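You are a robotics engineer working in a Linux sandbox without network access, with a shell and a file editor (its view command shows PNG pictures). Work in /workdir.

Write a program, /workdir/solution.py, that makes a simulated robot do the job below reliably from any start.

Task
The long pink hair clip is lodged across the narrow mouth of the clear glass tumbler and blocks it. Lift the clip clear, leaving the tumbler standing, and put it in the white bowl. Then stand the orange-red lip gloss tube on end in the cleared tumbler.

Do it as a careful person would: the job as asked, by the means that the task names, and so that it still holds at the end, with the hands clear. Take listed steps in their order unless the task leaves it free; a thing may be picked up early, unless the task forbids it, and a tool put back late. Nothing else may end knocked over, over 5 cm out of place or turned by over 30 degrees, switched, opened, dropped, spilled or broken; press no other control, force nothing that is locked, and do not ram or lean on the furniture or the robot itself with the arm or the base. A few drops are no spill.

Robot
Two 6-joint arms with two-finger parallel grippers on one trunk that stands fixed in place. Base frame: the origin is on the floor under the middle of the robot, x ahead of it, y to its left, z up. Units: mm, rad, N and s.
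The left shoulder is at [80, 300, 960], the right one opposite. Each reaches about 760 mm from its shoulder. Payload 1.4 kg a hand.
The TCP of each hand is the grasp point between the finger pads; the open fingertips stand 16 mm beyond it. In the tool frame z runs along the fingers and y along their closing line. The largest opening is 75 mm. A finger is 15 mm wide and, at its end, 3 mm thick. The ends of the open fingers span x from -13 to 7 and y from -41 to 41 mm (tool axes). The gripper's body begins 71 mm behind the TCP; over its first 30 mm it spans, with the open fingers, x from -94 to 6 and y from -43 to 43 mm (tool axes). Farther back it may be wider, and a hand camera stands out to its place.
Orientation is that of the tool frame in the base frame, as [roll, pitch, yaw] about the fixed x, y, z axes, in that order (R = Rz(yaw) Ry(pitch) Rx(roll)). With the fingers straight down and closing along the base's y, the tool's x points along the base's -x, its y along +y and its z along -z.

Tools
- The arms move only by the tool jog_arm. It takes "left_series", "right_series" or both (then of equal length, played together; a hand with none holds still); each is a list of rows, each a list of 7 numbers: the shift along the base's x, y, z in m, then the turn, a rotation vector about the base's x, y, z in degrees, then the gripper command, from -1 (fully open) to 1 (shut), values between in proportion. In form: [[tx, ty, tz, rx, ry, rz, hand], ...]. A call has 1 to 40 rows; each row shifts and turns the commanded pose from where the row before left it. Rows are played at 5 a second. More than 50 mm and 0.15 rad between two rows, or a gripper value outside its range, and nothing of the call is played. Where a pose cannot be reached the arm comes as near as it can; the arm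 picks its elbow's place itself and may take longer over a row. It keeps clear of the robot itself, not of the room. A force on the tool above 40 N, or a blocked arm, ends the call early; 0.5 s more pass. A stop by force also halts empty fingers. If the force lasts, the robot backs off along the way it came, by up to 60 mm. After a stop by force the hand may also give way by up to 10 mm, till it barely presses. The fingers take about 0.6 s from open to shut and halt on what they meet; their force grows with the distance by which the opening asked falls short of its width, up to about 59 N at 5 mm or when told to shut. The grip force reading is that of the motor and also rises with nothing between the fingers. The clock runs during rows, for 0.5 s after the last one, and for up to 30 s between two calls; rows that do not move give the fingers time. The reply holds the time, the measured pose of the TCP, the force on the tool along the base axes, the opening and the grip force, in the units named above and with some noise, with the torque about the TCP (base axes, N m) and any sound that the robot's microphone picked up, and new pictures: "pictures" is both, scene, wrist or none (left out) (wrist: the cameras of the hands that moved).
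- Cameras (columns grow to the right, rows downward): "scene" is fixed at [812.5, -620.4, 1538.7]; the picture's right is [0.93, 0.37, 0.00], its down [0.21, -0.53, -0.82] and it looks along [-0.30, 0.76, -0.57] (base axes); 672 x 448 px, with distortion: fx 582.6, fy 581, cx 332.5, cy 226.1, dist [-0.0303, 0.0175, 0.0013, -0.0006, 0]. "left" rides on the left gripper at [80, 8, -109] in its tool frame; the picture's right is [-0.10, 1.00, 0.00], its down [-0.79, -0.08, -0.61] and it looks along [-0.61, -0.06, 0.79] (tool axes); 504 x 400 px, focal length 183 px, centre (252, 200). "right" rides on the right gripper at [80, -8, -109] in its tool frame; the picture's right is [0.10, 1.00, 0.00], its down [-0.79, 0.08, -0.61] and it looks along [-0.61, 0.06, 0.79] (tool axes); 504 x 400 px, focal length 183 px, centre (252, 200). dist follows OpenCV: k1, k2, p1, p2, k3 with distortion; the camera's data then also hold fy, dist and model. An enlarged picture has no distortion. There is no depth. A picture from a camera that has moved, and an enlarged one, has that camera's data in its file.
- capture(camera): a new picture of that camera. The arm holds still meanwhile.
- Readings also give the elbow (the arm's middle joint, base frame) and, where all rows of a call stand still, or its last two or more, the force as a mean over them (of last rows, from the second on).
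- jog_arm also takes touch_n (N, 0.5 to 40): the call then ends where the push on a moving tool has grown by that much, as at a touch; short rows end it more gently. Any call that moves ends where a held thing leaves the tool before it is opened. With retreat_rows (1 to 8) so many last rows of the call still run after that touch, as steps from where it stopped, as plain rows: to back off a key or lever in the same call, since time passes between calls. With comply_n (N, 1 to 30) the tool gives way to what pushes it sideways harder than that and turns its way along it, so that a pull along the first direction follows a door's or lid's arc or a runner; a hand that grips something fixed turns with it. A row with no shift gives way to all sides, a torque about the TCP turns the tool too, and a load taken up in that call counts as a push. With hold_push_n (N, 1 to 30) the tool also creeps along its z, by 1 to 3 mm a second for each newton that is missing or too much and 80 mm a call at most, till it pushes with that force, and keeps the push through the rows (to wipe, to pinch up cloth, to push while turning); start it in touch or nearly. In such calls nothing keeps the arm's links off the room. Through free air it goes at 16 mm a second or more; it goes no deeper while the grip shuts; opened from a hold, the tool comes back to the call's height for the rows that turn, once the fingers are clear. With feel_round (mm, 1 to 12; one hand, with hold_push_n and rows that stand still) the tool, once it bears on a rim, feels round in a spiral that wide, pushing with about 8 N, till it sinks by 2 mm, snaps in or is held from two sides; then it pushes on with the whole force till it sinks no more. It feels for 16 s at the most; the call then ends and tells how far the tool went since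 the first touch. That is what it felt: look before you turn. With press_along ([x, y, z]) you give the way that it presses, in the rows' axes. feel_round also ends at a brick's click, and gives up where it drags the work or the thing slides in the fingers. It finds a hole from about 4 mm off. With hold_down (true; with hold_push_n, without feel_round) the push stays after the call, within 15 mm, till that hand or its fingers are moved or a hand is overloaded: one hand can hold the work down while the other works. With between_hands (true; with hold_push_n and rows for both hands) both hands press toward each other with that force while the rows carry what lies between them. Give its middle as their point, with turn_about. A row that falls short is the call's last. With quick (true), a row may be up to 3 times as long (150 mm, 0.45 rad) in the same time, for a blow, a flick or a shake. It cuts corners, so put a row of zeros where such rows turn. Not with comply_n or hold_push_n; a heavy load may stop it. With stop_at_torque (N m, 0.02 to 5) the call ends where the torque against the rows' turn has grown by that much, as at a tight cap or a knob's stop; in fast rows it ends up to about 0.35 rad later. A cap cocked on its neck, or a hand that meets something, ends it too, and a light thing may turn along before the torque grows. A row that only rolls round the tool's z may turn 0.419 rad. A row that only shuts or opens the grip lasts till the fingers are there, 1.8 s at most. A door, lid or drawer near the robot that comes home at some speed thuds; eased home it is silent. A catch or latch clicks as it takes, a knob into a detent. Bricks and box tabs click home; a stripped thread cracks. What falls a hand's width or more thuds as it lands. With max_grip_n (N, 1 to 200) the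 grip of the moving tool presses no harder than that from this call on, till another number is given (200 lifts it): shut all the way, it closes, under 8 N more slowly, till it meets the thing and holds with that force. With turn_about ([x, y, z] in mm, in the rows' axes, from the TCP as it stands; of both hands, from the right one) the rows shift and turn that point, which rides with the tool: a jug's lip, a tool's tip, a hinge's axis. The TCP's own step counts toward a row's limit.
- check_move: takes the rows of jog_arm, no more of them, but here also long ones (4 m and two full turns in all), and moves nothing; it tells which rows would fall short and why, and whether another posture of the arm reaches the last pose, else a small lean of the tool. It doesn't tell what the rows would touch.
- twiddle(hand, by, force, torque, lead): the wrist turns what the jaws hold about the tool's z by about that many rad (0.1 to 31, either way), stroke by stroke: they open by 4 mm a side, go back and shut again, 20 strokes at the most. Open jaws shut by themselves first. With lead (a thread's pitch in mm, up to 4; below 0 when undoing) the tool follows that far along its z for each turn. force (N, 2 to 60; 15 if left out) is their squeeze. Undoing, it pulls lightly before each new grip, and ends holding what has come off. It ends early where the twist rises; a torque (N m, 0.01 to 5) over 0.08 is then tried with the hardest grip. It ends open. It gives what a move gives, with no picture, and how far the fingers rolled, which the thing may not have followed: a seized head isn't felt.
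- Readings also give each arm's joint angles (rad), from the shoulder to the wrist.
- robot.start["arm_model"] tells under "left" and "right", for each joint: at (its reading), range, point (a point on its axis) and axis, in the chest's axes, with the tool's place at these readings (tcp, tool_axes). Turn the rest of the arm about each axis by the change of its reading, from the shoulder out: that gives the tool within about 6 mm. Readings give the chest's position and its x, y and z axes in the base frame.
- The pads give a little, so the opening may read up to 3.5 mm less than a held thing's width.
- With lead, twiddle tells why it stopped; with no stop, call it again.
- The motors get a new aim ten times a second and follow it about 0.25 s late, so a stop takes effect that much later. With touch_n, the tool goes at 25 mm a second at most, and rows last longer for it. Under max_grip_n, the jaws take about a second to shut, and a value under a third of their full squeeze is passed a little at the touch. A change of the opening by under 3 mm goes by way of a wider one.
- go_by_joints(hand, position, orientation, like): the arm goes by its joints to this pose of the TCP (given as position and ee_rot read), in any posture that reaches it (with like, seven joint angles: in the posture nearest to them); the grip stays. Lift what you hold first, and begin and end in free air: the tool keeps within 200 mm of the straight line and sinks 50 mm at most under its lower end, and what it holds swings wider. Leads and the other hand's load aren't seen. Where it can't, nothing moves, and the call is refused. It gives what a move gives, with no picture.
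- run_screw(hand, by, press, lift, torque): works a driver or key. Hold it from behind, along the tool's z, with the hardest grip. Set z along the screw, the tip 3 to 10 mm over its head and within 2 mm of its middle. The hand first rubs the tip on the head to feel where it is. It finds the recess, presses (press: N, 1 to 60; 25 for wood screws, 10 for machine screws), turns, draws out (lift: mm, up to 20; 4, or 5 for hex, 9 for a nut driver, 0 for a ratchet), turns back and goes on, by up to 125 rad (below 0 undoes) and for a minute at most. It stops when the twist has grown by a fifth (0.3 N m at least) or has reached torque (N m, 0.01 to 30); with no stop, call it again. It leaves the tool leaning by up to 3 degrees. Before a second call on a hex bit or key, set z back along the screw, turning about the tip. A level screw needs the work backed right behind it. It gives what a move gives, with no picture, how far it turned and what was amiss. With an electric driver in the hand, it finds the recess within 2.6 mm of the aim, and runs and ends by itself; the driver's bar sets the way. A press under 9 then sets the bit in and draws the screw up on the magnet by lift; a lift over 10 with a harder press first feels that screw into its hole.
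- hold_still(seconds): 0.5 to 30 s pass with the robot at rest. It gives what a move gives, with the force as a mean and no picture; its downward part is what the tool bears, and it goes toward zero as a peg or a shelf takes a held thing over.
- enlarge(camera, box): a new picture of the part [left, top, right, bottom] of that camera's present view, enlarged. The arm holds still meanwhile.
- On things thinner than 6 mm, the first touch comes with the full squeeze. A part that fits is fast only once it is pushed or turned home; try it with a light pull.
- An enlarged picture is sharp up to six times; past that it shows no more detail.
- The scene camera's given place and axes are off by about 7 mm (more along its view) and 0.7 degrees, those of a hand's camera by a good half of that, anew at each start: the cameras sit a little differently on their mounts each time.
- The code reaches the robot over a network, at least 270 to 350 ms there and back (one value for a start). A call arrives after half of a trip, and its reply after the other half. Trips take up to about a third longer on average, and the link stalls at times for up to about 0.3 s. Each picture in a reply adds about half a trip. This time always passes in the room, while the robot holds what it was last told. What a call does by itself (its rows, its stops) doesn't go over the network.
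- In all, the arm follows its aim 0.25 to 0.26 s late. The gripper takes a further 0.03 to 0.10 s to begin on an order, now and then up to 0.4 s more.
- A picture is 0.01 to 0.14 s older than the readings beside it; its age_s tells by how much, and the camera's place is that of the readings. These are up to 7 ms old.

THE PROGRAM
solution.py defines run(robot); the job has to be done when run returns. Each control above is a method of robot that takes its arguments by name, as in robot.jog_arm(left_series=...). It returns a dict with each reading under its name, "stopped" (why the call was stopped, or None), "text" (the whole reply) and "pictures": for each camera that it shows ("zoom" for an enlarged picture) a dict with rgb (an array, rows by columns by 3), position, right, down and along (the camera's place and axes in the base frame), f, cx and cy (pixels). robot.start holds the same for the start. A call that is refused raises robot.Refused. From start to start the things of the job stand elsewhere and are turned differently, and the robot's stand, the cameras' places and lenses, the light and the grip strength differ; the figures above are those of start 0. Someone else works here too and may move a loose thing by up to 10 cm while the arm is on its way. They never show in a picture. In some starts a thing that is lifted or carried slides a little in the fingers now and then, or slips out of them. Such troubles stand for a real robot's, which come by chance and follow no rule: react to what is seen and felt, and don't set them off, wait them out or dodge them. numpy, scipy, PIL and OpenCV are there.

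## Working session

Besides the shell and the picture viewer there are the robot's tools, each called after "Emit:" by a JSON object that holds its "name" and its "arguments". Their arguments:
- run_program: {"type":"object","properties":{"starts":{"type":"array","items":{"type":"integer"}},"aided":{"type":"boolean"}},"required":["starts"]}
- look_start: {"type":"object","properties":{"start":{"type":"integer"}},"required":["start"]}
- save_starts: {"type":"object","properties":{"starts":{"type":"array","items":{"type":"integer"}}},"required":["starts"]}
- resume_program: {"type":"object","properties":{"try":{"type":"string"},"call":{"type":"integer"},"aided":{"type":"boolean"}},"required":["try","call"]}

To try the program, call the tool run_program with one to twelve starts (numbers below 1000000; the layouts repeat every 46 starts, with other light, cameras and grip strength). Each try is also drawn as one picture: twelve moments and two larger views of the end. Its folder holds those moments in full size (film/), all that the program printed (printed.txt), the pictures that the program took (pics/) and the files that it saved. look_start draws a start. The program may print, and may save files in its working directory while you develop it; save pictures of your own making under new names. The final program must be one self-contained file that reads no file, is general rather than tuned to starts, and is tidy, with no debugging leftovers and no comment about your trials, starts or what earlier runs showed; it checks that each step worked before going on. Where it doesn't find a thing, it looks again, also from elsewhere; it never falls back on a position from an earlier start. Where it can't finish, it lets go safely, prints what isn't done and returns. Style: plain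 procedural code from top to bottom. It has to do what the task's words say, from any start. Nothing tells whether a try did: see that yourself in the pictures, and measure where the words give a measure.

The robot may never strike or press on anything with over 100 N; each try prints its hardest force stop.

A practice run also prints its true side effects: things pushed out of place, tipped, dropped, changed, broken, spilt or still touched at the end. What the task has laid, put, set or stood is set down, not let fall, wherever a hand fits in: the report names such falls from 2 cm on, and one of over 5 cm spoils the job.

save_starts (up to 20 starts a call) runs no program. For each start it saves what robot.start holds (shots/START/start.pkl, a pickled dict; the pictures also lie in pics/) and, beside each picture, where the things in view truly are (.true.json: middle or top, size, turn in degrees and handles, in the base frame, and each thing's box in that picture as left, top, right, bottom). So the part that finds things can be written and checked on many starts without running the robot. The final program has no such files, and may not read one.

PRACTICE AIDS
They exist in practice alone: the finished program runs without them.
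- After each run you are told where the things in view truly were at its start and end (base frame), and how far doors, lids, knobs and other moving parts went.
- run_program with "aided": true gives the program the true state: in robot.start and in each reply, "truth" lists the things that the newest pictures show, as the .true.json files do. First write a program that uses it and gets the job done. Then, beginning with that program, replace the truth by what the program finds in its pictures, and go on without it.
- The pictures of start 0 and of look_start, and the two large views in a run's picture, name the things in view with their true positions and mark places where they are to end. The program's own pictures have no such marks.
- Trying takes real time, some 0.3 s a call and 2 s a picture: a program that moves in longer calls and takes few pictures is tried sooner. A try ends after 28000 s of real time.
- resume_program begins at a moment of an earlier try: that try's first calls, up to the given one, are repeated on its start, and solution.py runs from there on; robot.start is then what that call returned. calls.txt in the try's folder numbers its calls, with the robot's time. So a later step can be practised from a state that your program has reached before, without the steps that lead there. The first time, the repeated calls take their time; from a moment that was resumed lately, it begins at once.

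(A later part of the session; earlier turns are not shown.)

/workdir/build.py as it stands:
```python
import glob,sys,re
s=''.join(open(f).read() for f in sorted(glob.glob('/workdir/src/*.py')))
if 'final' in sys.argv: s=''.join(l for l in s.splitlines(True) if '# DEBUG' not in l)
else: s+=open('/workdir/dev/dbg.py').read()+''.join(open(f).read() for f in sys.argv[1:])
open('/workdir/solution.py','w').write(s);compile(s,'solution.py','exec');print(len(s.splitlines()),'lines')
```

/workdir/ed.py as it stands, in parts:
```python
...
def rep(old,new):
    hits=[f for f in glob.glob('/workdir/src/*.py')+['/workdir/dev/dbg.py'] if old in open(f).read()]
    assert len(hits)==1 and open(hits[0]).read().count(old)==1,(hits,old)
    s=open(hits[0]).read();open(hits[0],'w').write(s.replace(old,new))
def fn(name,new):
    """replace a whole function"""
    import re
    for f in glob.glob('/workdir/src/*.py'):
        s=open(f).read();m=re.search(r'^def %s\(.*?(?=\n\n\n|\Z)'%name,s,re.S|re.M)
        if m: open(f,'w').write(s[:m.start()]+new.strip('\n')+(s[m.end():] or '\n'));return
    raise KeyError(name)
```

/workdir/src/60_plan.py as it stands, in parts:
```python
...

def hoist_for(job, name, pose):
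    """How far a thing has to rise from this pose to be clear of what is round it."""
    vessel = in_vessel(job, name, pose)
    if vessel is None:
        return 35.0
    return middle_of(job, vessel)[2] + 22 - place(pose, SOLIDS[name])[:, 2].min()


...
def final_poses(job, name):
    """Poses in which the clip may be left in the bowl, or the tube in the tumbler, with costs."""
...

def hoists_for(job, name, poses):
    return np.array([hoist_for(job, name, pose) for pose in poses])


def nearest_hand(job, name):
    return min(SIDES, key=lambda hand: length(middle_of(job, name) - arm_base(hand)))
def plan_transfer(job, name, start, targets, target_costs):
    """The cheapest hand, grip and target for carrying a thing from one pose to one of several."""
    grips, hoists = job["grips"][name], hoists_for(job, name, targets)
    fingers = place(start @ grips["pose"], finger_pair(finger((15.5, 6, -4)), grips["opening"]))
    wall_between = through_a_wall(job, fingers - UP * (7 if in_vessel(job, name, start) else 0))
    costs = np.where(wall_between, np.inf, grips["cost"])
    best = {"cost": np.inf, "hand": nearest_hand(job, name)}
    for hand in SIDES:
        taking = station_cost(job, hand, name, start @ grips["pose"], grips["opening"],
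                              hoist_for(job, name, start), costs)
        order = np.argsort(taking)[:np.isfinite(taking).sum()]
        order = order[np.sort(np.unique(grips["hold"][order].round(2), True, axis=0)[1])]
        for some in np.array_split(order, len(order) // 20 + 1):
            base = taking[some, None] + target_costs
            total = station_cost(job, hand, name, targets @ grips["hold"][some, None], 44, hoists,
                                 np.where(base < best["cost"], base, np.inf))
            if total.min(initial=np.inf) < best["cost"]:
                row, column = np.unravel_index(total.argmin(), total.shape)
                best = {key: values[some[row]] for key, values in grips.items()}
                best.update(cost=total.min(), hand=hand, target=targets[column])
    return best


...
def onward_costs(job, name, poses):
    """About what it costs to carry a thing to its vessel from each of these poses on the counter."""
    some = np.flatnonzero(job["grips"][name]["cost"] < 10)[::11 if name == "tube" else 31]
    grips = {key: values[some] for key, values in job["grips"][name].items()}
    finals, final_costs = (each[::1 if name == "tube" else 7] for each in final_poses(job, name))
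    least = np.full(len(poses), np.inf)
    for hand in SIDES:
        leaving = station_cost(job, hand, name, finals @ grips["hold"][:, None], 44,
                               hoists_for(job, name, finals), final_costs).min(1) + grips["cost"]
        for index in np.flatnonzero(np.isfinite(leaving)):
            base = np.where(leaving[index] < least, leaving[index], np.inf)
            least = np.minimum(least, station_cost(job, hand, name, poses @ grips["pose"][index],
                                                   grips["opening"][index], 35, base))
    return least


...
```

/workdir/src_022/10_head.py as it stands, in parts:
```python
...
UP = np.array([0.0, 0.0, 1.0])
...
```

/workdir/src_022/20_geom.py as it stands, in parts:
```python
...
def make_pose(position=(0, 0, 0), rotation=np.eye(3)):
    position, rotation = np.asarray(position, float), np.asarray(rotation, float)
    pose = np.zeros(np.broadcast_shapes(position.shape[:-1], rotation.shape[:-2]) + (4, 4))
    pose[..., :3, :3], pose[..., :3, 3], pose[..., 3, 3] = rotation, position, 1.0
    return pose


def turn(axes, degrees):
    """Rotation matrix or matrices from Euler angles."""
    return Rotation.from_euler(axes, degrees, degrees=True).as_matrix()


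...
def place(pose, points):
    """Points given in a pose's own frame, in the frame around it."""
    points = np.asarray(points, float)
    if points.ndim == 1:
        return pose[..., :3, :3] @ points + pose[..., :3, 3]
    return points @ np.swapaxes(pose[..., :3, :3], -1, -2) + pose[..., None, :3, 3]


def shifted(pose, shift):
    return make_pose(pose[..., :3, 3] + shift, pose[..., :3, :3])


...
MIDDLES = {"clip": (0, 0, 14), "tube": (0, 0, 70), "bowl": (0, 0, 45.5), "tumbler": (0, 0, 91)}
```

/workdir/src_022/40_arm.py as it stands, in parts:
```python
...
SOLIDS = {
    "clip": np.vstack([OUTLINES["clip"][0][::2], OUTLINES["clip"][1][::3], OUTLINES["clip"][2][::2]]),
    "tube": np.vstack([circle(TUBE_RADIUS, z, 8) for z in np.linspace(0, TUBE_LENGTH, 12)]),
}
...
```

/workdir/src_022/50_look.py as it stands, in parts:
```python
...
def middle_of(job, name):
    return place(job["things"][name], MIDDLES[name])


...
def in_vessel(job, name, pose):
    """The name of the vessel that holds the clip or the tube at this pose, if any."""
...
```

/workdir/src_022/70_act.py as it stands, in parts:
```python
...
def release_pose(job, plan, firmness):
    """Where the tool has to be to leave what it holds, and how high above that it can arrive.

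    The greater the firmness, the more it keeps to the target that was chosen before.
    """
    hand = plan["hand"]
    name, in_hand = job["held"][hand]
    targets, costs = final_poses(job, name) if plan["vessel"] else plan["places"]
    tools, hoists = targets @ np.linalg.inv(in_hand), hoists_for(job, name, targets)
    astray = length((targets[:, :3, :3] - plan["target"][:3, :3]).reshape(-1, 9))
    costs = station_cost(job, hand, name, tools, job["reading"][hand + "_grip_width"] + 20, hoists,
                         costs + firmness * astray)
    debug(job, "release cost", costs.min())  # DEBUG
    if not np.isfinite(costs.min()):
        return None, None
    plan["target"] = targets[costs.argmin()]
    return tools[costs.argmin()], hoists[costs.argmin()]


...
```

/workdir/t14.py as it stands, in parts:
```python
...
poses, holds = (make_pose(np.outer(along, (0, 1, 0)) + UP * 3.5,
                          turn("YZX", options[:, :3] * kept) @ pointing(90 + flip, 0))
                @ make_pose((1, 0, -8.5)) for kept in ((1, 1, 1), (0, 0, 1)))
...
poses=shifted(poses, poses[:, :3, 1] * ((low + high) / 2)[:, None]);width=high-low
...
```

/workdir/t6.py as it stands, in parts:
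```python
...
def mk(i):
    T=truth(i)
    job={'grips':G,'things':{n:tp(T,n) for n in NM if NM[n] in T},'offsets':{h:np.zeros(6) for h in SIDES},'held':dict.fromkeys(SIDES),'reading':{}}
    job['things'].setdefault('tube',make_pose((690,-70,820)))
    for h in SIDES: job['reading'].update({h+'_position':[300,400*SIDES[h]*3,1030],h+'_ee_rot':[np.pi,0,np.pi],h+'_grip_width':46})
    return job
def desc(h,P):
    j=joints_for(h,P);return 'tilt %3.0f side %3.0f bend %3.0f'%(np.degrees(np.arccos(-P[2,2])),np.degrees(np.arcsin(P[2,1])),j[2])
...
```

```bash
cd /workdir && cat > /tmp/e.py <<'E'
from ed import *
fn('hoist_for','''def hoist_for(job, name, poses):
    """How far a thing has to rise to be clear, from a pose or from several on the same support."""
    vessels = [in_vessel(job, name, pose) for pose in poses.reshape(-1, 4, 4)[:1]]
    if not any(vessels):
        return np.full(poses.shape[:-2], 35.0)
    lowest = poses[..., 2, 3] + (poses[..., 2, :3] @ SOLIDS[name].T).min(-1)
    return middle_of(job, vessels[0])[2] + 22 - lowest
''')
rep('''def hoists_for(job, name, poses):
    return np.array([hoist_for(job, name, pose) for pose in poses])


''','')
rep('job["grips"][name], hoists_for(','job["grips"][name], hoist_for(')
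rep('   hoists_for(job, name, finals)','   hoist_for(job, name, finals)')
rep('inv(in_hand), hoists_for(','inv(in_hand), hoist_for(')
rep('''        for some in np.array_split(order, len(order) // 20 + 1):
            base = taking[some, None] + target_costs
''','''        for some in np.array_split(order, len(order) * len(targets) // 60000 + 1):
            base = taking[some, None] + target_costs
            if not (base < best["cost"]).any():
                break
''')
E
PYTHONPATH=. python3 /tmp/e.py; grep -n "each\[::" src/60_plan.py; (python3 t6.py clip $(seq 0 22) > /tmp/a1.txt & python3 t6.py clip $(seq 23 45) | tail -n +2 > /tmp/a2.txt; wait); cat /tmp/a1.txt /tmp/a2.txt > /tmp/after3.txt; cat > cmp.py <<'E'
import sys
a={l.split()[0]:l.split() for l in open(sys.argv[1])};b={l.split()[0]:l.split() for l in open(sys.argv[2])}
for k in b:
    if not k.isdigit() or k in a and a[k][3:-1]==b[k][3:-1]: continue
    if k in a: print('-',' '.join(a[k]))
    print('+',' '.join(b[k]))
print([int(v[-1][:-1]) for k,v in b.items() if k.isdigit()])
E
python3 cmp.py /tmp/after2.txt /tmp/after3.txt; python3 t6.py tube 0 1 2 3 13 | cut -c1-120
cat > t21.py <<'E'
from t6 import *
for i in map(int,sys.argv[1:]):
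  for roll in (0,92,-105):
    job=mk(i);name='clip';t0=time.time()
    st=make_pose((590,60,0),turn('ZY',(65,roll)));st=shifted(st,UP*(820-place(st,SOLIDS[name])[:,2].min()));job['things'][name]=st
    p=plan_transfer(job,name,st,*final_poses(job,name))
    if np.isfinite(p['cost']):
        g=p['pose'];print(i,roll,p['hand'],'%.1f w%.0f'%(p['cost'],p['opening']),g[:3,3].round(),desc(p['hand'],st@g),'|',desc(p['hand'],p['target']@p['hold']),np.degrees(np.arcsin(p['target'][2,:2])).round(),'h%.0f'%(place(p.get('target',st),MIDDLES[name])[2]-820),'%.0fs'%(time.time()-t0))
    else: print(i,roll,'none','%.0fs'%(time.time()-t0))
E
python3 t21.py 38 1 15 44 43
```

```text
211:    finals, final_costs = (each[::1 if name == "tube" else 7] for each in final_poses(job, name))
[2, 3, 2, 2, 4, 2, 2, 2, 2, 1, 2, 2, 2, 1, 2, 3, 1, 1, 1, 1, 1, 2, 2, 2, 2, 2, 2, 2, 2, 2, 1, 2, 2, 2, 3, 2, 1, 2, 3, 1, 2, 1, 1, 3, 2, 2]
[52840, 49680] 2.6214380264282227
0 left 2.5 w53 [-1.  1. 91.] skew -60 tilt  75 side   0 bend  34 | tilt  75 side   0 bend  51 [0. 0.] h82 0s
1 left 4.5 w53 [ 6. -3. 98.] skew -60 tilt  80 side   0 bend  26 | tilt  80 side   0 bend  87 [0. 0.] h82 0s
2 left 1.1 w53 [-1.  1. 91.] skew -60 tilt  75 side   0 bend  34 | tilt  75 side   0 bend  97 [0. 0.] h82 1s
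3 left 1.1 w53 [-1.  1. 91.] skew -60 tilt  75 side   0 bend  34 | tilt  75 side   0 bend  97 [0. 0.] h82 1s
13 none h70 0s
[52840, 49680] 1.9523632526397705
38 0 left 10.6 w44 [-0. 22. 17.] tilt  45 side   0 bend  75 | tilt  57 side   0 bend  25 [  0. -12.] h51 1s
38 92 left 10.3 w60 [-8. -0. 19.] tilt  35 side  -2 bend  48 | tilt  64 side  28 bend  31 [-53. -22.] h53 1s
38 -105 left 10.5 w56 [15.  0. 18.] tilt  35 side   5 bend  48 | tilt  64 side -28 bend  29 [ 53. -22.] h46 1s
1 0 left 12.5 w44 [-0.  0. 18.] tilt  35 side   0 bend  49 | tilt  66 side   0 bend  23 [  0. -31.] h56 1s
1 92 left 11.2 w60 [-14.  -0.  19.] tilt  35 side  -2 bend  47 | tilt  64 side  28 bend  27 [-53. -22.] h46 1s
1 -105 left 11.3 w59 [14. 11. 16.] tilt  45 side   5 bend  71 | tilt  54 side -53 bend  35 [28. 22.] h54 1s
15 0 left 15.7 w44 [ -0. -11.  18.] tilt  35 side   0 bend  42 | tilt  72 side  25 bend  25 [ 25. -31.] h57 1s
15 92 left 12.2 w60 [-13.  11.  19.] tilt  45 side  -2 bend  71 | tilt  54 side  53 bend  29 [-28.  22.] h54 1s
15 -105 left 12.4 w59 [14. 11. 16.] tilt  35 side   5 bend  53 | tilt  59 side -58 bend  29 [29. 12.] h54 1s
44 0 left 16.0 w44 [ -0. -11.  18.] tilt  35 side   0 bend  42 | tilt  72 side  25 bend  22 [ 25. -31.] h57 1s
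44 92 left 13.2 w60 [-13.  -0.  19.] tilt  45 side  -2 bend  66 | tilt  72 side  28 bend  29 [-53. -22.] h53 1s
44 -105 left 13.1 w59 [14. 11. 16.] tilt  35 side   5 bend  53 | tilt  59 side -58 bend  24 [29. 12.] h54 1s
43 0 left 34.7 w44 [-0. 22. 17.] tilt  45 side   0 bend  75 | tilt  69 side  59 bend  30 [59. 31.] h63 1s
43 92 left 20.5 w52 [-13.  22.  13.] tilt  46 side   8 bend  75 | tilt  64 side  64 bend  26 [-14.  22.] h60 1s
43 -105 left 28.5 w59 [14. 22. 16.] tilt  45 side   5 bend  75 | tilt  71 side -71 bend  25 [15. 12.] h62 1s
```

```bash
cd /workdir && sed -i 's/each\[::1 if name == "tube" else 7\]/each[::1 if name == "tube" else 29]/' src/60_plan.py && python3 build.py final && diff solution_022.py solution.py | grep '^>' ; awk 'length>112' solution.py | wc -l; grep -n -i "debug\|DBG\|truth" solution.py; for k in 43 44 27 10 38 13 16 15 4 1 32 24; do echo -n "$((460+k)) "; done
```

```text
1796 lines
>     shallow = grid([0], np.arange(-21, 22, 7), [-1], *common)
>     options = np.vstack([from_above, at_full_stretch, shallow, from_a_side, from_below])
>     return {"pose": poses, "hold": holds, "cost": abs(along) / 4 + (askew / 7) ** 2,
> def hoist_for(job, name, poses):
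>     """How far a thing has to rise to be clear, from a pose or from several on the same support."""
>     vessels = [in_vessel(job, name, pose) for pose in poses.reshape(-1, 4, 4)[:1]]
>     if not any(vessels):
>         return np.full(poses.shape[:-2], 35.0)
>     lowest = poses[..., 2, 3] + (poses[..., 2, :3] @ SOLIDS[name].T).min(-1)
>     return middle_of(job, vessels[0])[2] + 22 - lowest
>         shut = place(poses[some], finger_pair(FINGER_POINTS, SQUARED_WIDTH[name]))
>         barred = (through_a_wall(job, np.stack(np.split(points, 2, -2))).any(0)
>                   | (gap(job, shut, (name, "counter")) < -1))
>     for slant, roll, outward in grid((-40, -31, -22, -12, 12, 22, 31, 40),
>                                      (-90, -60, -30, -15, 0, 15, 30, 60, 90), (8, 15, 22)):
>         offsets = grid(np.arange(-8, 9, 2), [outward * np.sign(slant)], [0])
>                   for above in (0, 7, 14, 21)]
>     middles = place(poses, MIDDLES[name]) - vessel
>     fall, off_centre = middles[:, 2] - middles[:, 2].min(), np.maximum(length(middles[:, :2]) - 11.5, 0)
>     return poses, fall / 5 + np.maximum(fall - 17, 0) + 2 * abs(poses[:, 2, 0]) + off_centre / 2
>     grips, hoists = job["grips"][name], hoist_for(job, name, targets)
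>         for some in np.array_split(order, len(order) * len(targets) // 60000 + 1):
>             if not (base < best["cost"]).any():
>                 break
>     finals, final_costs = (each[::1 if name == "tube" else 29] for each in final_poses(job, name))
>                                hoist_for(job, name, finals), final_costs).min(1) + grips["cost"]
>     tools, hoists = targets @ np.linalg.inv(in_hand), hoist_for(job, name, targets)
0
503 504 487 470 498 473 476 475 464 461 492 484 
```

Emit:
{"name": "run_program", "arguments": {"starts": [503,504,487,470,498,473,476,475,464,461,492,484]}}

```text
start 503: the program ran to its end; ended at 184 s after 108 calls; force stops 0; side effects: none; picture: runs/027_start503/film.png
truly, at the start (base frame, mm): banana hair clip middle [587.0, 196.0, 922.0], turned 39.0 degrees; mixing dish middle [783.0, 21.0, 843.0], turned -90.0 degrees; lip gloss tube middle [740.0, -70.0, 850.0], turned -180.0 degrees; tumbler middle [590.0, 192.0, 866.0], turned 39.0 degrees; banana hair clip clasp middle [592.0, 197.0, 932.0], turned to -0.0 degrees (shut 0.0, open 100.0); fitness watch middle [705.0, -225.0, 829.0], turned -120.0 degrees; charging puck middle [703.0, -228.0, 823.0], turned 180.0 degrees; shallow vanity drawer middle [704.0, -294.0, 687.0], slid to 0.0 (shut 0.0, open 330.0); end vanity drawer middle [703.0, 342.0, 687.0], slid to 0.0 (shut 0.0, open 330.0); watch cord middle [791.0, -284.0, 877.0]; dark hair ribbon middle [287.0, 655.0, 1053.0], its own corners [[266.0, 639.0, 927.0], [301.0, 641.0, 925.0], [304.0, 682.0, 938.0], [271.0, 668.0, 935.0]], 12% lying open; lip gloss tube cap middle [740.0, -70.0, 890.0], turned -180.0 degrees; soap bar middle [795.0, -426.0, 834.0], turned -72.0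 degrees; blush case lid middle [826.0, -285.0, 868.0], turned to -0.0 degrees (shut 0.0, open 110.0); blush case middle [826.0, -285.0, 853.0], turned -80.0 degrees; balm tin lid middle [828.0, -284.0, 838.0], turned -120.0 degrees
truly, at the end (base frame, mm): banana hair clip middle [783.0, 29.0, 856.0], turned -122.0 degrees; mixing dish middle [787.0, 17.0, 843.0], turned -90.0 degrees; lip gloss tube middle [595.0, 190.0, 862.0], turned -148.0 degrees; tumbler middle [594.0, 189.0, 866.0], turned 39.0 degrees; lip gloss tube cap middle [595.0, 190.0, 902.0], turned -148.0 degrees; dark hair ribbon middle [287.0, 655.0, 1053.0], its own corners [[266.0, 639.0, 927.0], [301.0, 641.0, 925.0], [304.0, 682.0, 938.0], [271.0, 668.0, 935.0]], 12% lying open; tiger hair ribbon middle [218.0, 645.0, 1094.0], its own corners [[181.0, 646.0, 1012.0], [243.0, 636.0, 1006.0], [246.0, 637.0, 1022.0], [190.0, 676.0, 1020.0]], 13% lying open; black hair ribbon middle [303.0, 539.0, 1326.0], its own corners [[267.0, 543.0, 1215.0], [310.0, 537.0, 1208.0], [333.0, 545.0, 1233.0], [285.0, 537.0, 1226.0]], 7% lying open; fitness watch middle [705.0, -225.0, 829.0], turned -120.0 degrees; charging puck middle [703.0, -228.0, 823.0], turned 180.0 degrees; floral hair ribbon middle [231.0, 537.0, 1316.0], its own corners [[189.0, 543.0, 1187.0], [253.0, 524.0, 1179.0], [274.0, 545.0, 1225.0], [203.0, 534.0, 1215.0]], 7% lying open; cat figurine middle [422.0, 698.0, 1152.0], turned 0.0 degrees; pillar candle middle [372.0, 706.0, 1171.0], turned -180.0 degrees; pillar candle middle [324.0, 707.0, 1171.0], turned 180.0 degrees; rose hair ribbon middle [153.0, 540.0, 1301.0], its own corners [[107.0, 545.0, 1154.0], [168.0, 534.0, 1144.0], [200.0, 558.0, 1205.0], [136.0, 537.0, 1188.0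]], 7% lying open; washcloth middle [142.0, -642.0, 825.0], its own corners [[290.0, -585.0, 823.0], [10.0, -560.0, 823.0], [8.0, -566.0, 829.0], [287.0, -590.0, 829.0]], 53% lying open
truly, parts that move: banana hair clip clasp turns from 0 (shut) to 100 (open) degrees: -0 at the start, -0 to -0 on the way, -0 at the end; shallow vanity drawer slides from 0 (shut) to 330 (open) mm: 0 at the start, 0 to 0 on the way, 0 at the end; end vanity drawer slides from 0 (shut) to 330 (open) mm: 0 at the start, 0 to 0 on the way, 0 at the end; blush case lid turns from 0 (shut) to 110 (open) degrees: -0 at the start, -0 to -0 on the way, -0 at the end
The hair clip lies in the bowl and the lip gloss tube stands in the tumbler.

start 504: the program ran to its end; ended at 260 s after 157 calls; force stops 0; side effects: none; picture: runs/027_start504/film.png
truly, at the start (base frame, mm): banana hair clip middle [671.0, 225.0, 922.0], turned 12.0 degrees; mixing dish middle [744.0, 29.0, 843.0], turned -95.0 degrees; lip gloss tube middle [740.0, -70.0, 850.0], turned -180.0 degrees; tumbler middle [672.0, 220.0, 866.0], turned 12.0 degrees; banana hair clip clasp middle [676.0, 223.0, 932.0], turned to -0.0 degrees (shut 0.0, open 100.0); fitness watch middle [705.0, -225.0, 829.0], turned -120.0 degrees; charging puck middle [703.0, -228.0, 823.0], turned 180.0 degrees; shallow vanity drawer middle [704.0, -294.0, 687.0], slid to 0.0 (shut 0.0, open 330.0); end vanity drawer middle [703.0, 342.0, 687.0], slid to 0.0 (shut 0.0, open 330.0); watch cord middle [791.0, -284.0, 877.0]; lip gloss tube cap middle [740.0, -70.0, 890.0], turned -180.0 degrees; dark hair ribbon middle [287.0, 655.0, 1053.0], its own corners [[266.0, 639.0, 927.0], [301.0, 641.0, 925.0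], [304.0, 682.0, 938.0], [271.0, 668.0, 935.0]], 12% lying open; soap bar middle [795.0, -426.0, 834.0], turned -72.0 degrees; blush case lid middle [826.0, -285.0, 868.0], turned to -0.0 degrees (shut 0.0, open 110.0); blush case middle [826.0, -285.0, 853.0], turned -80.0 degrees; balm tin lid middle [828.0, -284.0, 838.0], turned -120.0 degrees
truly, at the end (base frame, mm): banana hair clip middle [731.0, 37.0, 857.0], turned 75.0 degrees; mixing dish middle [743.0, 29.0, 843.0], turned -92.0 degrees; lip gloss tube middle [682.0, 222.0, 862.0], turned 149.0 degrees; tumbler middle [676.0, 219.0, 866.0], turned 15.0 degrees; lip gloss tube cap middle [682.0, 222.0, 902.0], turned 149.0 degrees; dark hair ribbon middle [287.0, 655.0, 1053.0], its own corners [[266.0, 639.0, 927.0], [301.0, 641.0, 925.0], [304.0, 682.0, 938.0], [271.0, 668.0, 935.0]], 12% lying open; tiger hair ribbon middle [218.0, 645.0, 1094.0], its own corners [[181.0, 646.0, 1012.0], [243.0, 636.0, 1006.0], [246.0, 637.0, 1022.0], [190.0, 676.0, 1020.0]], 13% lying open; black hair ribbon middle [303.0, 539.0, 1326.0], its own corners [[267.0, 543.0, 1215.0], [310.0, 537.0, 1208.0], [333.0, 545.0, 1233.0], [285.0, 537.0, 1226.0]], 7% lying open; fitness watch middle [705.0, -225.0, 829.0], turned -120.0 degrees; charging puck middle [703.0, -228.0, 823.0], turned 180.0 degrees; floral hair ribbon middle [231.0, 537.0, 1316.0], its own corners [[189.0, 543.0, 1187.0], [253.0, 524.0, 1179.0], [274.0, 545.0, 1225.0], [203.0, 534.0, 1215.0]], 7% lying open; cat figurine middle [422.0, 698.0, 1152.0], turned 0.0 degrees; pillar candle middle [372.0, 706.0, 1171.0], turned -180.0 degrees; pillar candle middle [324.0, 707.0, 1171.0], turned 180.0 degrees; rose hair ribbon middle [153.0, 540.0, 1301.0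], its own corners [[107.0, 545.0, 1154.0], [168.0, 534.0, 1144.0], [200.0, 558.0, 1205.0], [136.0, 537.0, 1188.0]], 7% lying open; sheep figurine middle [565.0, 699.0, 1137.0], turned 0.0 degrees
truly, parts that move: banana hair clip clasp turns from 0 (shut) to 100 (open) degrees: -0 at the start, -0 to -0 on the way, -0 at the end; shallow vanity drawer slides from 0 (shut) to 330 (open) mm: 0 at the start, 0 to 0 on the way, 0 at the end; end vanity drawer slides from 0 (shut) to 330 (open) mm: 0 at the start, 0 to 0 on the way, 0 at the end; blush case lid turns from 0 (shut) to 110 (open) degrees: -0 at the start, -0 to -0 on the way, -0 at the end
The hair clip lies in the bowl and the lip gloss tube stands in the tumbler.

start 487: the program ran to its end; ended at 245 s after 150 calls; force stops 0; side effects: none; picture: runs/027_start487/film.png
truly, at the start (base frame, mm): banana hair clip middle [771.0, 269.0, 922.0], turned 128.0 degrees; mixing dish middle [592.0, -7.0, 843.0], turned 42.0 degrees; lip gloss tube middle [740.0, -70.0, 850.0], turned -180.0 degrees; tumbler middle [775.0, 272.0, 866.0], turned 128.0 degrees; fitness watch middle [705.0, -225.0, 829.0], turned -120.0 degrees; charging puck middle [703.0, -228.0, 823.0], turned 180.0 degrees; shallow vanity drawer middle [704.0, -294.0, 687.0], slid to 0.0 (shut 0.0, open 330.0); end vanity drawer middle [703.0, 342.0, 687.0], slid to 0.0 (shut 0.0, open 330.0); banana hair clip clasp middle [770.0, 274.0, 932.0], turned to -0.0 degrees (shut 0.0, open 100.0); watch cord middle [791.0, -284.0, 877.0]; lip gloss tube cap middle [740.0, -70.0, 890.0], turned -180.0 degrees; soap bar middle [795.0, -426.0, 834.0], turned -72.0 degrees; blush case lid middle [826.0, -285.0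, 868.0], turned to -0.0 degrees (shut 0.0, open 110.0); blush case middle [826.0, -285.0, 853.0], turned -80.0 degrees; balm tin lid middle [828.0, -284.0, 838.0], turned -120.0 degrees; balm tin middle [828.0, -284.0, 830.0], turned -120.0 degrees
truly, at the end (base frame, mm): banana hair clip middle [583.0, -1.0, 856.0], turned 51.0 degrees; mixing dish middle [592.0, -7.0, 843.0], turned 42.0 degrees; lip gloss tube middle [774.0, 271.0, 862.0], turned -117.0 degrees; tumbler middle [775.0, 272.0, 866.0], turned 129.0 degrees; fitness watch middle [705.0, -225.0, 829.0], turned -120.0 degrees; charging puck middle [703.0, -228.0, 823.0], turned 180.0 degrees; banana hair clip clasp middle [592.0, -2.0, 863.0], turned to -0.0 degrees (shut 0.0, open 100.0); lip gloss tube cap middle [774.0, 271.0, 902.0], turned -117.0 degrees; watch cord middle [791.0, -284.0, 877.0]; washcloth middle [142.0, -642.0, 825.0], its own corners [[290.0, -585.0, 823.0], [10.0, -560.0, 823.0], [8.0, -566.0, 829.0], [287.0, -590.0, 829.0]], 53% lying open
truly, parts that move: shallow vanity drawer slides from 0 (shut) to 330 (open) mm: 0 at the start, 0 to 0 on the way, 0 at the end; end vanity drawer slides from 0 (shut) to 330 (open) mm: 0 at the start, 0 to 0 on the way, 0 at the end; banana hair clip clasp turns from 0 (shut) to 100 (open) degrees: -0 at the start, -0 to -0 on the way, -0 at the end; blush case lid turns from 0 (shut) to 110 (open) degrees: -0 at the start, -0 to -0 on the way, -0 at the end
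The hair clip lies in the bowl and the lip gloss tube stands in the tumbler.

start 470: the program ran to its end; ended at 228 s after 147 calls; force stops 0; side effects: none; picture: runs/027_start470/film.png
truly, at the start (base frame, mm): banana hair clip middle [698.0, 105.0, 922.0], turned 23.0 degrees; mixing dish middle [558.0, -100.0, 843.0], turned 63.0 degrees; lip gloss tube middle [690.0, -170.0, 850.0], turned -180.0 degrees; tumbler middle [700.0, 100.0, 866.0], turned 23.0 degrees; fitness watch middle [655.0, -325.0, 829.0], turned -120.0 degrees; lip gloss tube cap middle [690.0, -170.0, 890.0], turned -180.0 degrees; end vanity drawer middle [653.0, 242.0, 687.0], slid to 0.0 (shut 0.0, open 330.0); shallow vanity drawer middle [654.0, -394.0, 687.0], slid to 0.0 (shut 0.0, open 330.0); dark hair ribbon middle [237.0, 555.0, 1053.0], its own corners [[216.0, 539.0, 927.0], [251.0, 541.0, 925.0], [254.0, 582.0, 938.0], [221.0, 568.0, 935.0]], 12% lying open; watch cord middle [741.0, -384.0, 877.0]; banana hair clip clasp middle [703.0, 104.0, 932.0], turned to -0.0 degrees (shut 0.0, open 100.0); balm tin lid middle [778.0, -384.0, 838.0], turned -120.0 degrees; balm tin middle [778.0, -384.0, 830.0], turned -120.0 degrees; tiger hair ribbon middle [168.0, 545.0, 1094.0], its own corners [[131.0, 546.0, 1012.0], [193.0, 536.0, 1006.0], [196.0, 537.0, 1022.0], [140.0, 576.0, 1020.0]], 13% lying open; sheep figurine middle [515.0, 599.0, 1137.0], turned 0.0 degrees; soap bar middle [745.0, -526.0, 834.0], turned -72.0 degrees
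truly, at the end (base frame, mm): banana hair clip middle [550.0, -91.0, 856.0], turned 52.0 degrees; mixing dish middle [558.0, -100.0, 843.0], turned 63.0 degrees; lip gloss tube middle [698.0, 99.0, 862.0], turned -171.0 degrees; tumbler middle [700.0, 100.0, 866.0], turned 24.0 degrees; dark hair ribbon middle [237.0, 555.0, 1053.0], its own corners [[216.0, 539.0, 927.0], [251.0, 541.0, 925.0], [254.0, 582.0, 938.0], [221.0, 568.0, 935.0]], 12% lying open; tiger hair ribbon middle [168.0, 545.0, 1094.0], its own corners [[131.0, 546.0, 1012.0], [193.0, 536.0, 1006.0], [196.0, 537.0, 1022.0], [140.0, 576.0, 1020.0]], 13% lying open; sheep figurine middle [515.0, 599.0, 1137.0], turned 0.0 degrees; banana hair clip clasp middle [559.0, -91.0, 864.0], turned to -0.0 degrees (shut 0.0, open 100.0); fitness watch middle [655.0, -325.0, 829.0], turned -120.0 degrees; swab box middle [568.0, 594.0, 1156.0], turned 0.0 degrees; lip gloss tube cap middle [698.0, 99.0, 902.0], turned -171.0 degrees; watch cord middle [741.0, -384.0, 877.0]; end vanity drawer middle [653.0, 242.0, 687.0], slid to 0.0 (shut 0.0, open 330.0); blush case lid middle [776.0, -385.0, 868.0], turned to -0.0 degrees (shut 0.0, open 110.0); blush case middle [776.0, -385.0, 853.0], turned -80.0 degrees
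truly, parts that move: end vanity drawer slides from 0 (shut) to 330 (open) mm: 0 at the start, 0 to 0 on the way, 0 at the end; shallow vanity drawer slides from 0 (shut) to 330 (open) mm: 0 at the start, 0 to 0 on the way, 0 at the end; banana hair clip clasp turns from 0 (shut) to 100 (open) degrees: -0 at the start, -0 to 0.3 on the way, -0 at the end; blush case lid turns from 0 (shut) to 110 (open) degrees: -0 at the start, -0 to -0 on the way, -0 at the end
The hair clip lies in the bowl and the lip gloss tube stands in the tumbler.

start 498: the program ran to its end; ended at 182 s after 103 calls; force stops 0; side effects: none; picture: runs/027_start498/film.png
truly, at the start (base frame, mm): banana hair clip middle [529.0, 259.0, 922.0], turned 167.0 degrees; mixing dish middle [738.0, 90.0, 843.0], turned 2.0 degrees; lip gloss tube middle [690.0, -70.0, 850.0], turned -180.0 degrees; tumbler middle [530.0, 264.0, 866.0], turned 167.0 degrees; banana hair clip clasp middle [525.0, 263.0, 932.0], turned to -0.0 degrees (shut 0.0, open 100.0); fitness watch middle [655.0, -225.0, 829.0], turned -120.0 degrees; charging puck middle [653.0, -228.0, 823.0], turned 180.0 degrees; shallow vanity drawer middle [654.0, -294.0, 687.0], slid to 0.0 (shut 0.0, open 330.0); end vanity drawer middle [653.0, 342.0, 687.0], slid to 0.0 (shut 0.0, open 330.0); watch cord middle [741.0, -284.0, 877.0]; lip gloss tube cap middle [690.0, -70.0, 890.0], turned -180.0 degrees; soap bar middle [745.0, -426.0, 834.0], turned -72.0 degrees; blush case lid middle [776.0, -285.0, 868.0], turned to -0.0 degrees (shut 0.0, open 110.0); blush case middle [776.0, -285.0, 853.0], turned -80.0 degrees; balm tin lid middle [778.0, -284.0, 838.0], turned -120.0 degrees; balm tin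 middle [778.0, -284.0, 830.0], turned -120.0 degrees
truly, at the end (base frame, mm): banana hair clip middle [754.0, 86.0, 858.0], turned 96.0 degrees; mixing dish middle [745.0, 84.0, 843.0], turned 0.0 degrees; lip gloss tube middle [532.0, 266.0, 862.0], turned 177.0 degrees; tumbler middle [530.0, 264.0, 866.0], turned 167.0 degrees; lip gloss tube cap middle [532.0, 266.0, 902.0], turned 177.0 degrees; fitness watch middle [655.0, -225.0, 829.0], turned -120.0 degrees; charging puck middle [653.0, -228.0, 823.0], turned 180.0 degrees; dark hair ribbon middle [237.0, 655.0, 1053.0], its own corners [[216.0, 639.0, 927.0], [251.0, 641.0, 925.0], [254.0, 682.0, 938.0], [221.0, 668.0, 935.0]], 12% lying open; watch cord middle [741.0, -284.0, 877.0]; cat figurine middle [372.0, 698.0, 1152.0], turned 0.0 degrees; pillar candle middle [322.0, 706.0, 1171.0], turned -180.0 degrees; sheep figurine middle [515.0, 699.0, 1137.0], turned 0.0 degrees; end vanity drawer middle [653.0, 342.0, 687.0], slid to 0.0 (shut 0.0, open 330.0); soap bar middle [745.0, -426.0, 834.0], turned -72.0 degrees; blush case lid middle [776.0, -285.0, 868.0], turned to -0.0 degrees (shut 0.0, open 110.0); toadstool figurine middle [438.0, 721.0, 1167.0], turned 0.0 degrees
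truly, parts that move: banana hair clip clasp turns from 0 (shut) to 100 (open) degrees: -0 at the start, -0 to -0 on the way, -0 at the end; shallow vanity drawer slides from 0 (shut) to 330 (open) mm: 0 at the start, 0 to 0 on the way, 0 at the end; end vanity drawer slides from 0 (shut) to 330 (open) mm: 0 at the start, 0 to 0 on the way, 0 at the end; blush case lid turns from 0 (shut) to 110 (open) degrees: -0 at the start, -0 to -0 on the way, -0 at the end; hair oil bottle pump slides from 0 (shut) to 12 (open) mm: -0 at the start, -0 to -0 on the way, -0 at the end
The hair clip lies in the bowl and the lip gloss tube stands in the tumbler.

start 473: the program ran to its end; ended at 366 s after 227 calls; force stops 0; side effects: none; picture: runs/027_start473/film.png
truly, at the start (base frame, mm): banana hair clip middle [711.0, 210.0, 922.0], turned -11.0 degrees; mixing dish middle [732.0, 76.0, 843.0], turned 30.0 degrees; lip gloss tube middle [740.0, -120.0, 850.0], turned -180.0 degrees; tumbler middle [710.0, 205.0, 866.0], turned -11.0 degrees; fitness watch middle [705.0, -275.0, 829.0], turned -120.0 degrees; charging puck middle [703.0, -278.0, 823.0], turned 180.0 degrees; banana hair clip clasp middle [715.0, 206.0, 932.0], turned to -0.0 degrees (shut 0.0, open 100.0); end vanity drawer middle [703.0, 292.0, 687.0], slid to 0.0 (shut 0.0, open 330.0); shallow vanity drawer middle [704.0, -344.0, 687.0], slid to 0.0 (shut 0.0, open 330.0); lip gloss tube cap middle [740.0, -120.0, 890.0], turned -180.0 degrees; watch cord middle [791.0, -334.0, 877.0]; blush case lid middle [826.0, -335.0, 868.0], turned to -0.0 degrees (shut 0.0, open 110.0); blush case middle [826.0, -335.0, 853.0], turned -80.0 degrees; balm tin lid middle [828.0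, -334.0, 838.0], turned -120.0 degrees; balm tin middle [828.0, -334.0, 830.0], turned -120.0 degrees; soap bar middle [795.0, -476.0, 834.0], turned -72.0 degrees
truly, at the end (base frame, mm): banana hair clip middle [742.0, 68.0, 856.0], turned -127.0 degrees; mixing dish middle [734.0, 75.0, 843.0], turned 29.0 degrees; lip gloss tube middle [714.0, 207.0, 862.0], turned -95.0 degrees; tumbler middle [711.0, 206.0, 866.0], turned -11.0 degrees; lip gloss tube cap middle [714.0, 207.0, 902.0], turned -95.0 degrees; fitness watch middle [705.0, -275.0, 829.0], turned -120.0 degrees; charging puck middle [703.0, -278.0, 823.0], turned 180.0 degrees; watch cord middle [791.0, -334.0, 877.0]
truly, parts that move: banana hair clip clasp turns from 0 (shut) to 100 (open) degrees: -0 at the start, -0 to -0 on the way, -0 at the end; end vanity drawer slides from 0 (shut) to 330 (open) mm: 0 at the start, 0 to 0 on the way, 0 at the end; shallow vanity drawer slides from 0 (shut) to 330 (open) mm: 0 at the start, 0 to 0 on the way, 0 at the end; blush case lid turns from 0 (shut) to 110 (open) degrees: -0 at the start, -0 to -0 on the way, -0 at the end
The left arm was stopped: stopped in row 8 (left hand): the held thing left the tool; the commanded pose is now the measured one
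The tube has slipped out of the fingers.
The left arm was stopped: stopped in row 8 (left hand): the held thing left the tool; the commanded pose is now the measured one
The tube has slipped out of the fingers.
The hair clip lies in the bowl and the lip gloss tube stands in the tumbler.

start 476: the program ran to its end; ended at 203 s after 59 calls; force stops 0; side effects: hair clip was dropped, not set down; banana hair clip was let fall 8 cm into its place; picture: runs/027_start476/film.png
truly, at the start (base frame, mm): banana hair clip middle [775.0, 112.0, 922.0], turned -173.0 degrees; mixing dish middle [702.0, -17.0, 843.0], turned -81.0 degrees; lip gloss tube middle [740.0, -120.0, 850.0], turned -180.0 degrees; tumbler middle [774.0, 117.0, 866.0], turned -173.0 degrees; fitness watch middle [705.0, -275.0, 829.0], turned -120.0 degrees; end vanity drawer middle [703.0, 292.0, 687.0], slid to 0.0 (shut 0.0, open 330.0); dark hair ribbon middle [287.0, 605.0, 1053.0], its own corners [[266.0, 589.0, 927.0], [301.0, 591.0, 925.0], [304.0, 632.0, 938.0], [271.0, 618.0, 935.0]], 12% lying open; shallow vanity drawer middle [704.0, -344.0, 687.0], slid to 0.0 (shut 0.0, open 330.0); lip gloss tube cap middle [740.0, -120.0, 890.0], turned -180.0 degrees; watch cord middle [791.0, -334.0, 877.0]; tiger hair ribbon middle [218.0, 595.0, 1094.0], its own corners [[181.0, 596.0, 1012.0], [243.0, 586.0, 1006.0], [246.0, 587.0, 1022.0], [190.0, 626.0, 1020.0]], 13% lying open; banana hair clip clasp middle [770.0, 114.0, 932.0], turned to -0.0 degrees (shut 0.0, open 100.0); blush case lid middle [826.0, -335.0, 868.0], turned to -0.0 degrees (shut 0.0, open 110.0); blush case middle [826.0, -335.0, 853.0], turned -80.0 degrees; balm tin lid middle [828.0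, -334.0, 838.0], turned -120.0 degrees; cat figurine middle [422.0, 648.0, 1152.0], turned 0.0 degrees
truly, at the end (base frame, mm): banana hair clip middle [764.0, 120.0, 878.0], turned 116.0 degrees; mixing dish middle [702.0, -17.0, 843.0], turned -81.0 degrees; lip gloss tube middle [740.0, -120.0, 850.0], turned -180.0 degrees; tumbler middle [774.0, 117.0, 866.0], turned -172.0 degrees; dark hair ribbon middle [287.0, 605.0, 1053.0], its own corners [[266.0, 589.0, 927.0], [301.0, 591.0, 925.0], [304.0, 632.0, 938.0], [271.0, 618.0, 935.0]], 12% lying open; tiger hair ribbon middle [218.0, 595.0, 1094.0], its own corners [[181.0, 596.0, 1012.0], [243.0, 586.0, 1006.0], [246.0, 587.0, 1022.0], [190.0, 626.0, 1020.0]], 13% lying open; cat figurine middle [422.0, 648.0, 1152.0], turned 0.0 degrees; black hair ribbon middle [303.0, 489.0, 1326.0], its own corners [[267.0, 493.0, 1215.0], [310.0, 487.0, 1208.0], [333.0, 495.0, 1233.0], [285.0, 487.0, 1226.0]], 7% lying open; pillar candle middle [372.0, 656.0, 1171.0], turned -180.0 degrees; pillar candle middle [324.0, 657.0, 1171.0], turned 180.0 degrees; floral hair ribbon middle [231.0, 487.0, 1316.0], its own corners [[189.0, 493.0, 1187.0], [253.0, 474.0, 1179.0], [274.0, 495.0, 1225.0], [203.0, 484.0, 1215.0]], 7% lying open; fitness watch middle [705.0, -275.0, 829.0], turned -120.0 degrees; charging puck middle [703.0, -278.0, 823.0], turned 180.0 degrees; toadstool figurine middle [488.0, 671.0, 1167.0], turned 0.0 degrees; sheep figurine middle [565.0, 649.0, 1137.0], turned 0.0 degrees; rose hair ribbon middle [153.0, 490.0, 1301.0], its own corners [[107.0, 495.0, 1154.0], [168.0, 484.0, 1144.0], [200.0, 508.0, 1205.0], [136.0, 487.0, 1188.0]], 7% lying open
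truly, parts that move: end vanity drawer slides from 0 (shut) to 330 (open) mm: 0 at the start, 0 to 0 on the way, 0 at the end; shallow vanity drawer slides from 0 (shut) to 330 (open) mm: 0 at the start, 0 to 0 on the way, 0 at the end; banana hair clip clasp turns from 0 (shut) to 100 (open) degrees: -0 at the start, -0 to -0 on the way, -0 at the end; blush case lid turns from 0 (shut) to 110 (open) degrees: -0 at the start, -0 to -0 on the way, -0 at the end; hair oil bottle pump slides from 0 (shut) to 12 (open) mm: -0 at the start, -0 to -0 on the way, -0 at the end
The left arm was stopped: stopped in row 8 (left hand): the held thing left the tool; the commanded pose is now the measured one
The clip has slipped out of the fingers.
Stopping: neither hand can take the clip and reach the bowl with it.
Not done: the hair clip is not in the bowl.
Not done: the lip gloss tube does not stand in the tumbler.

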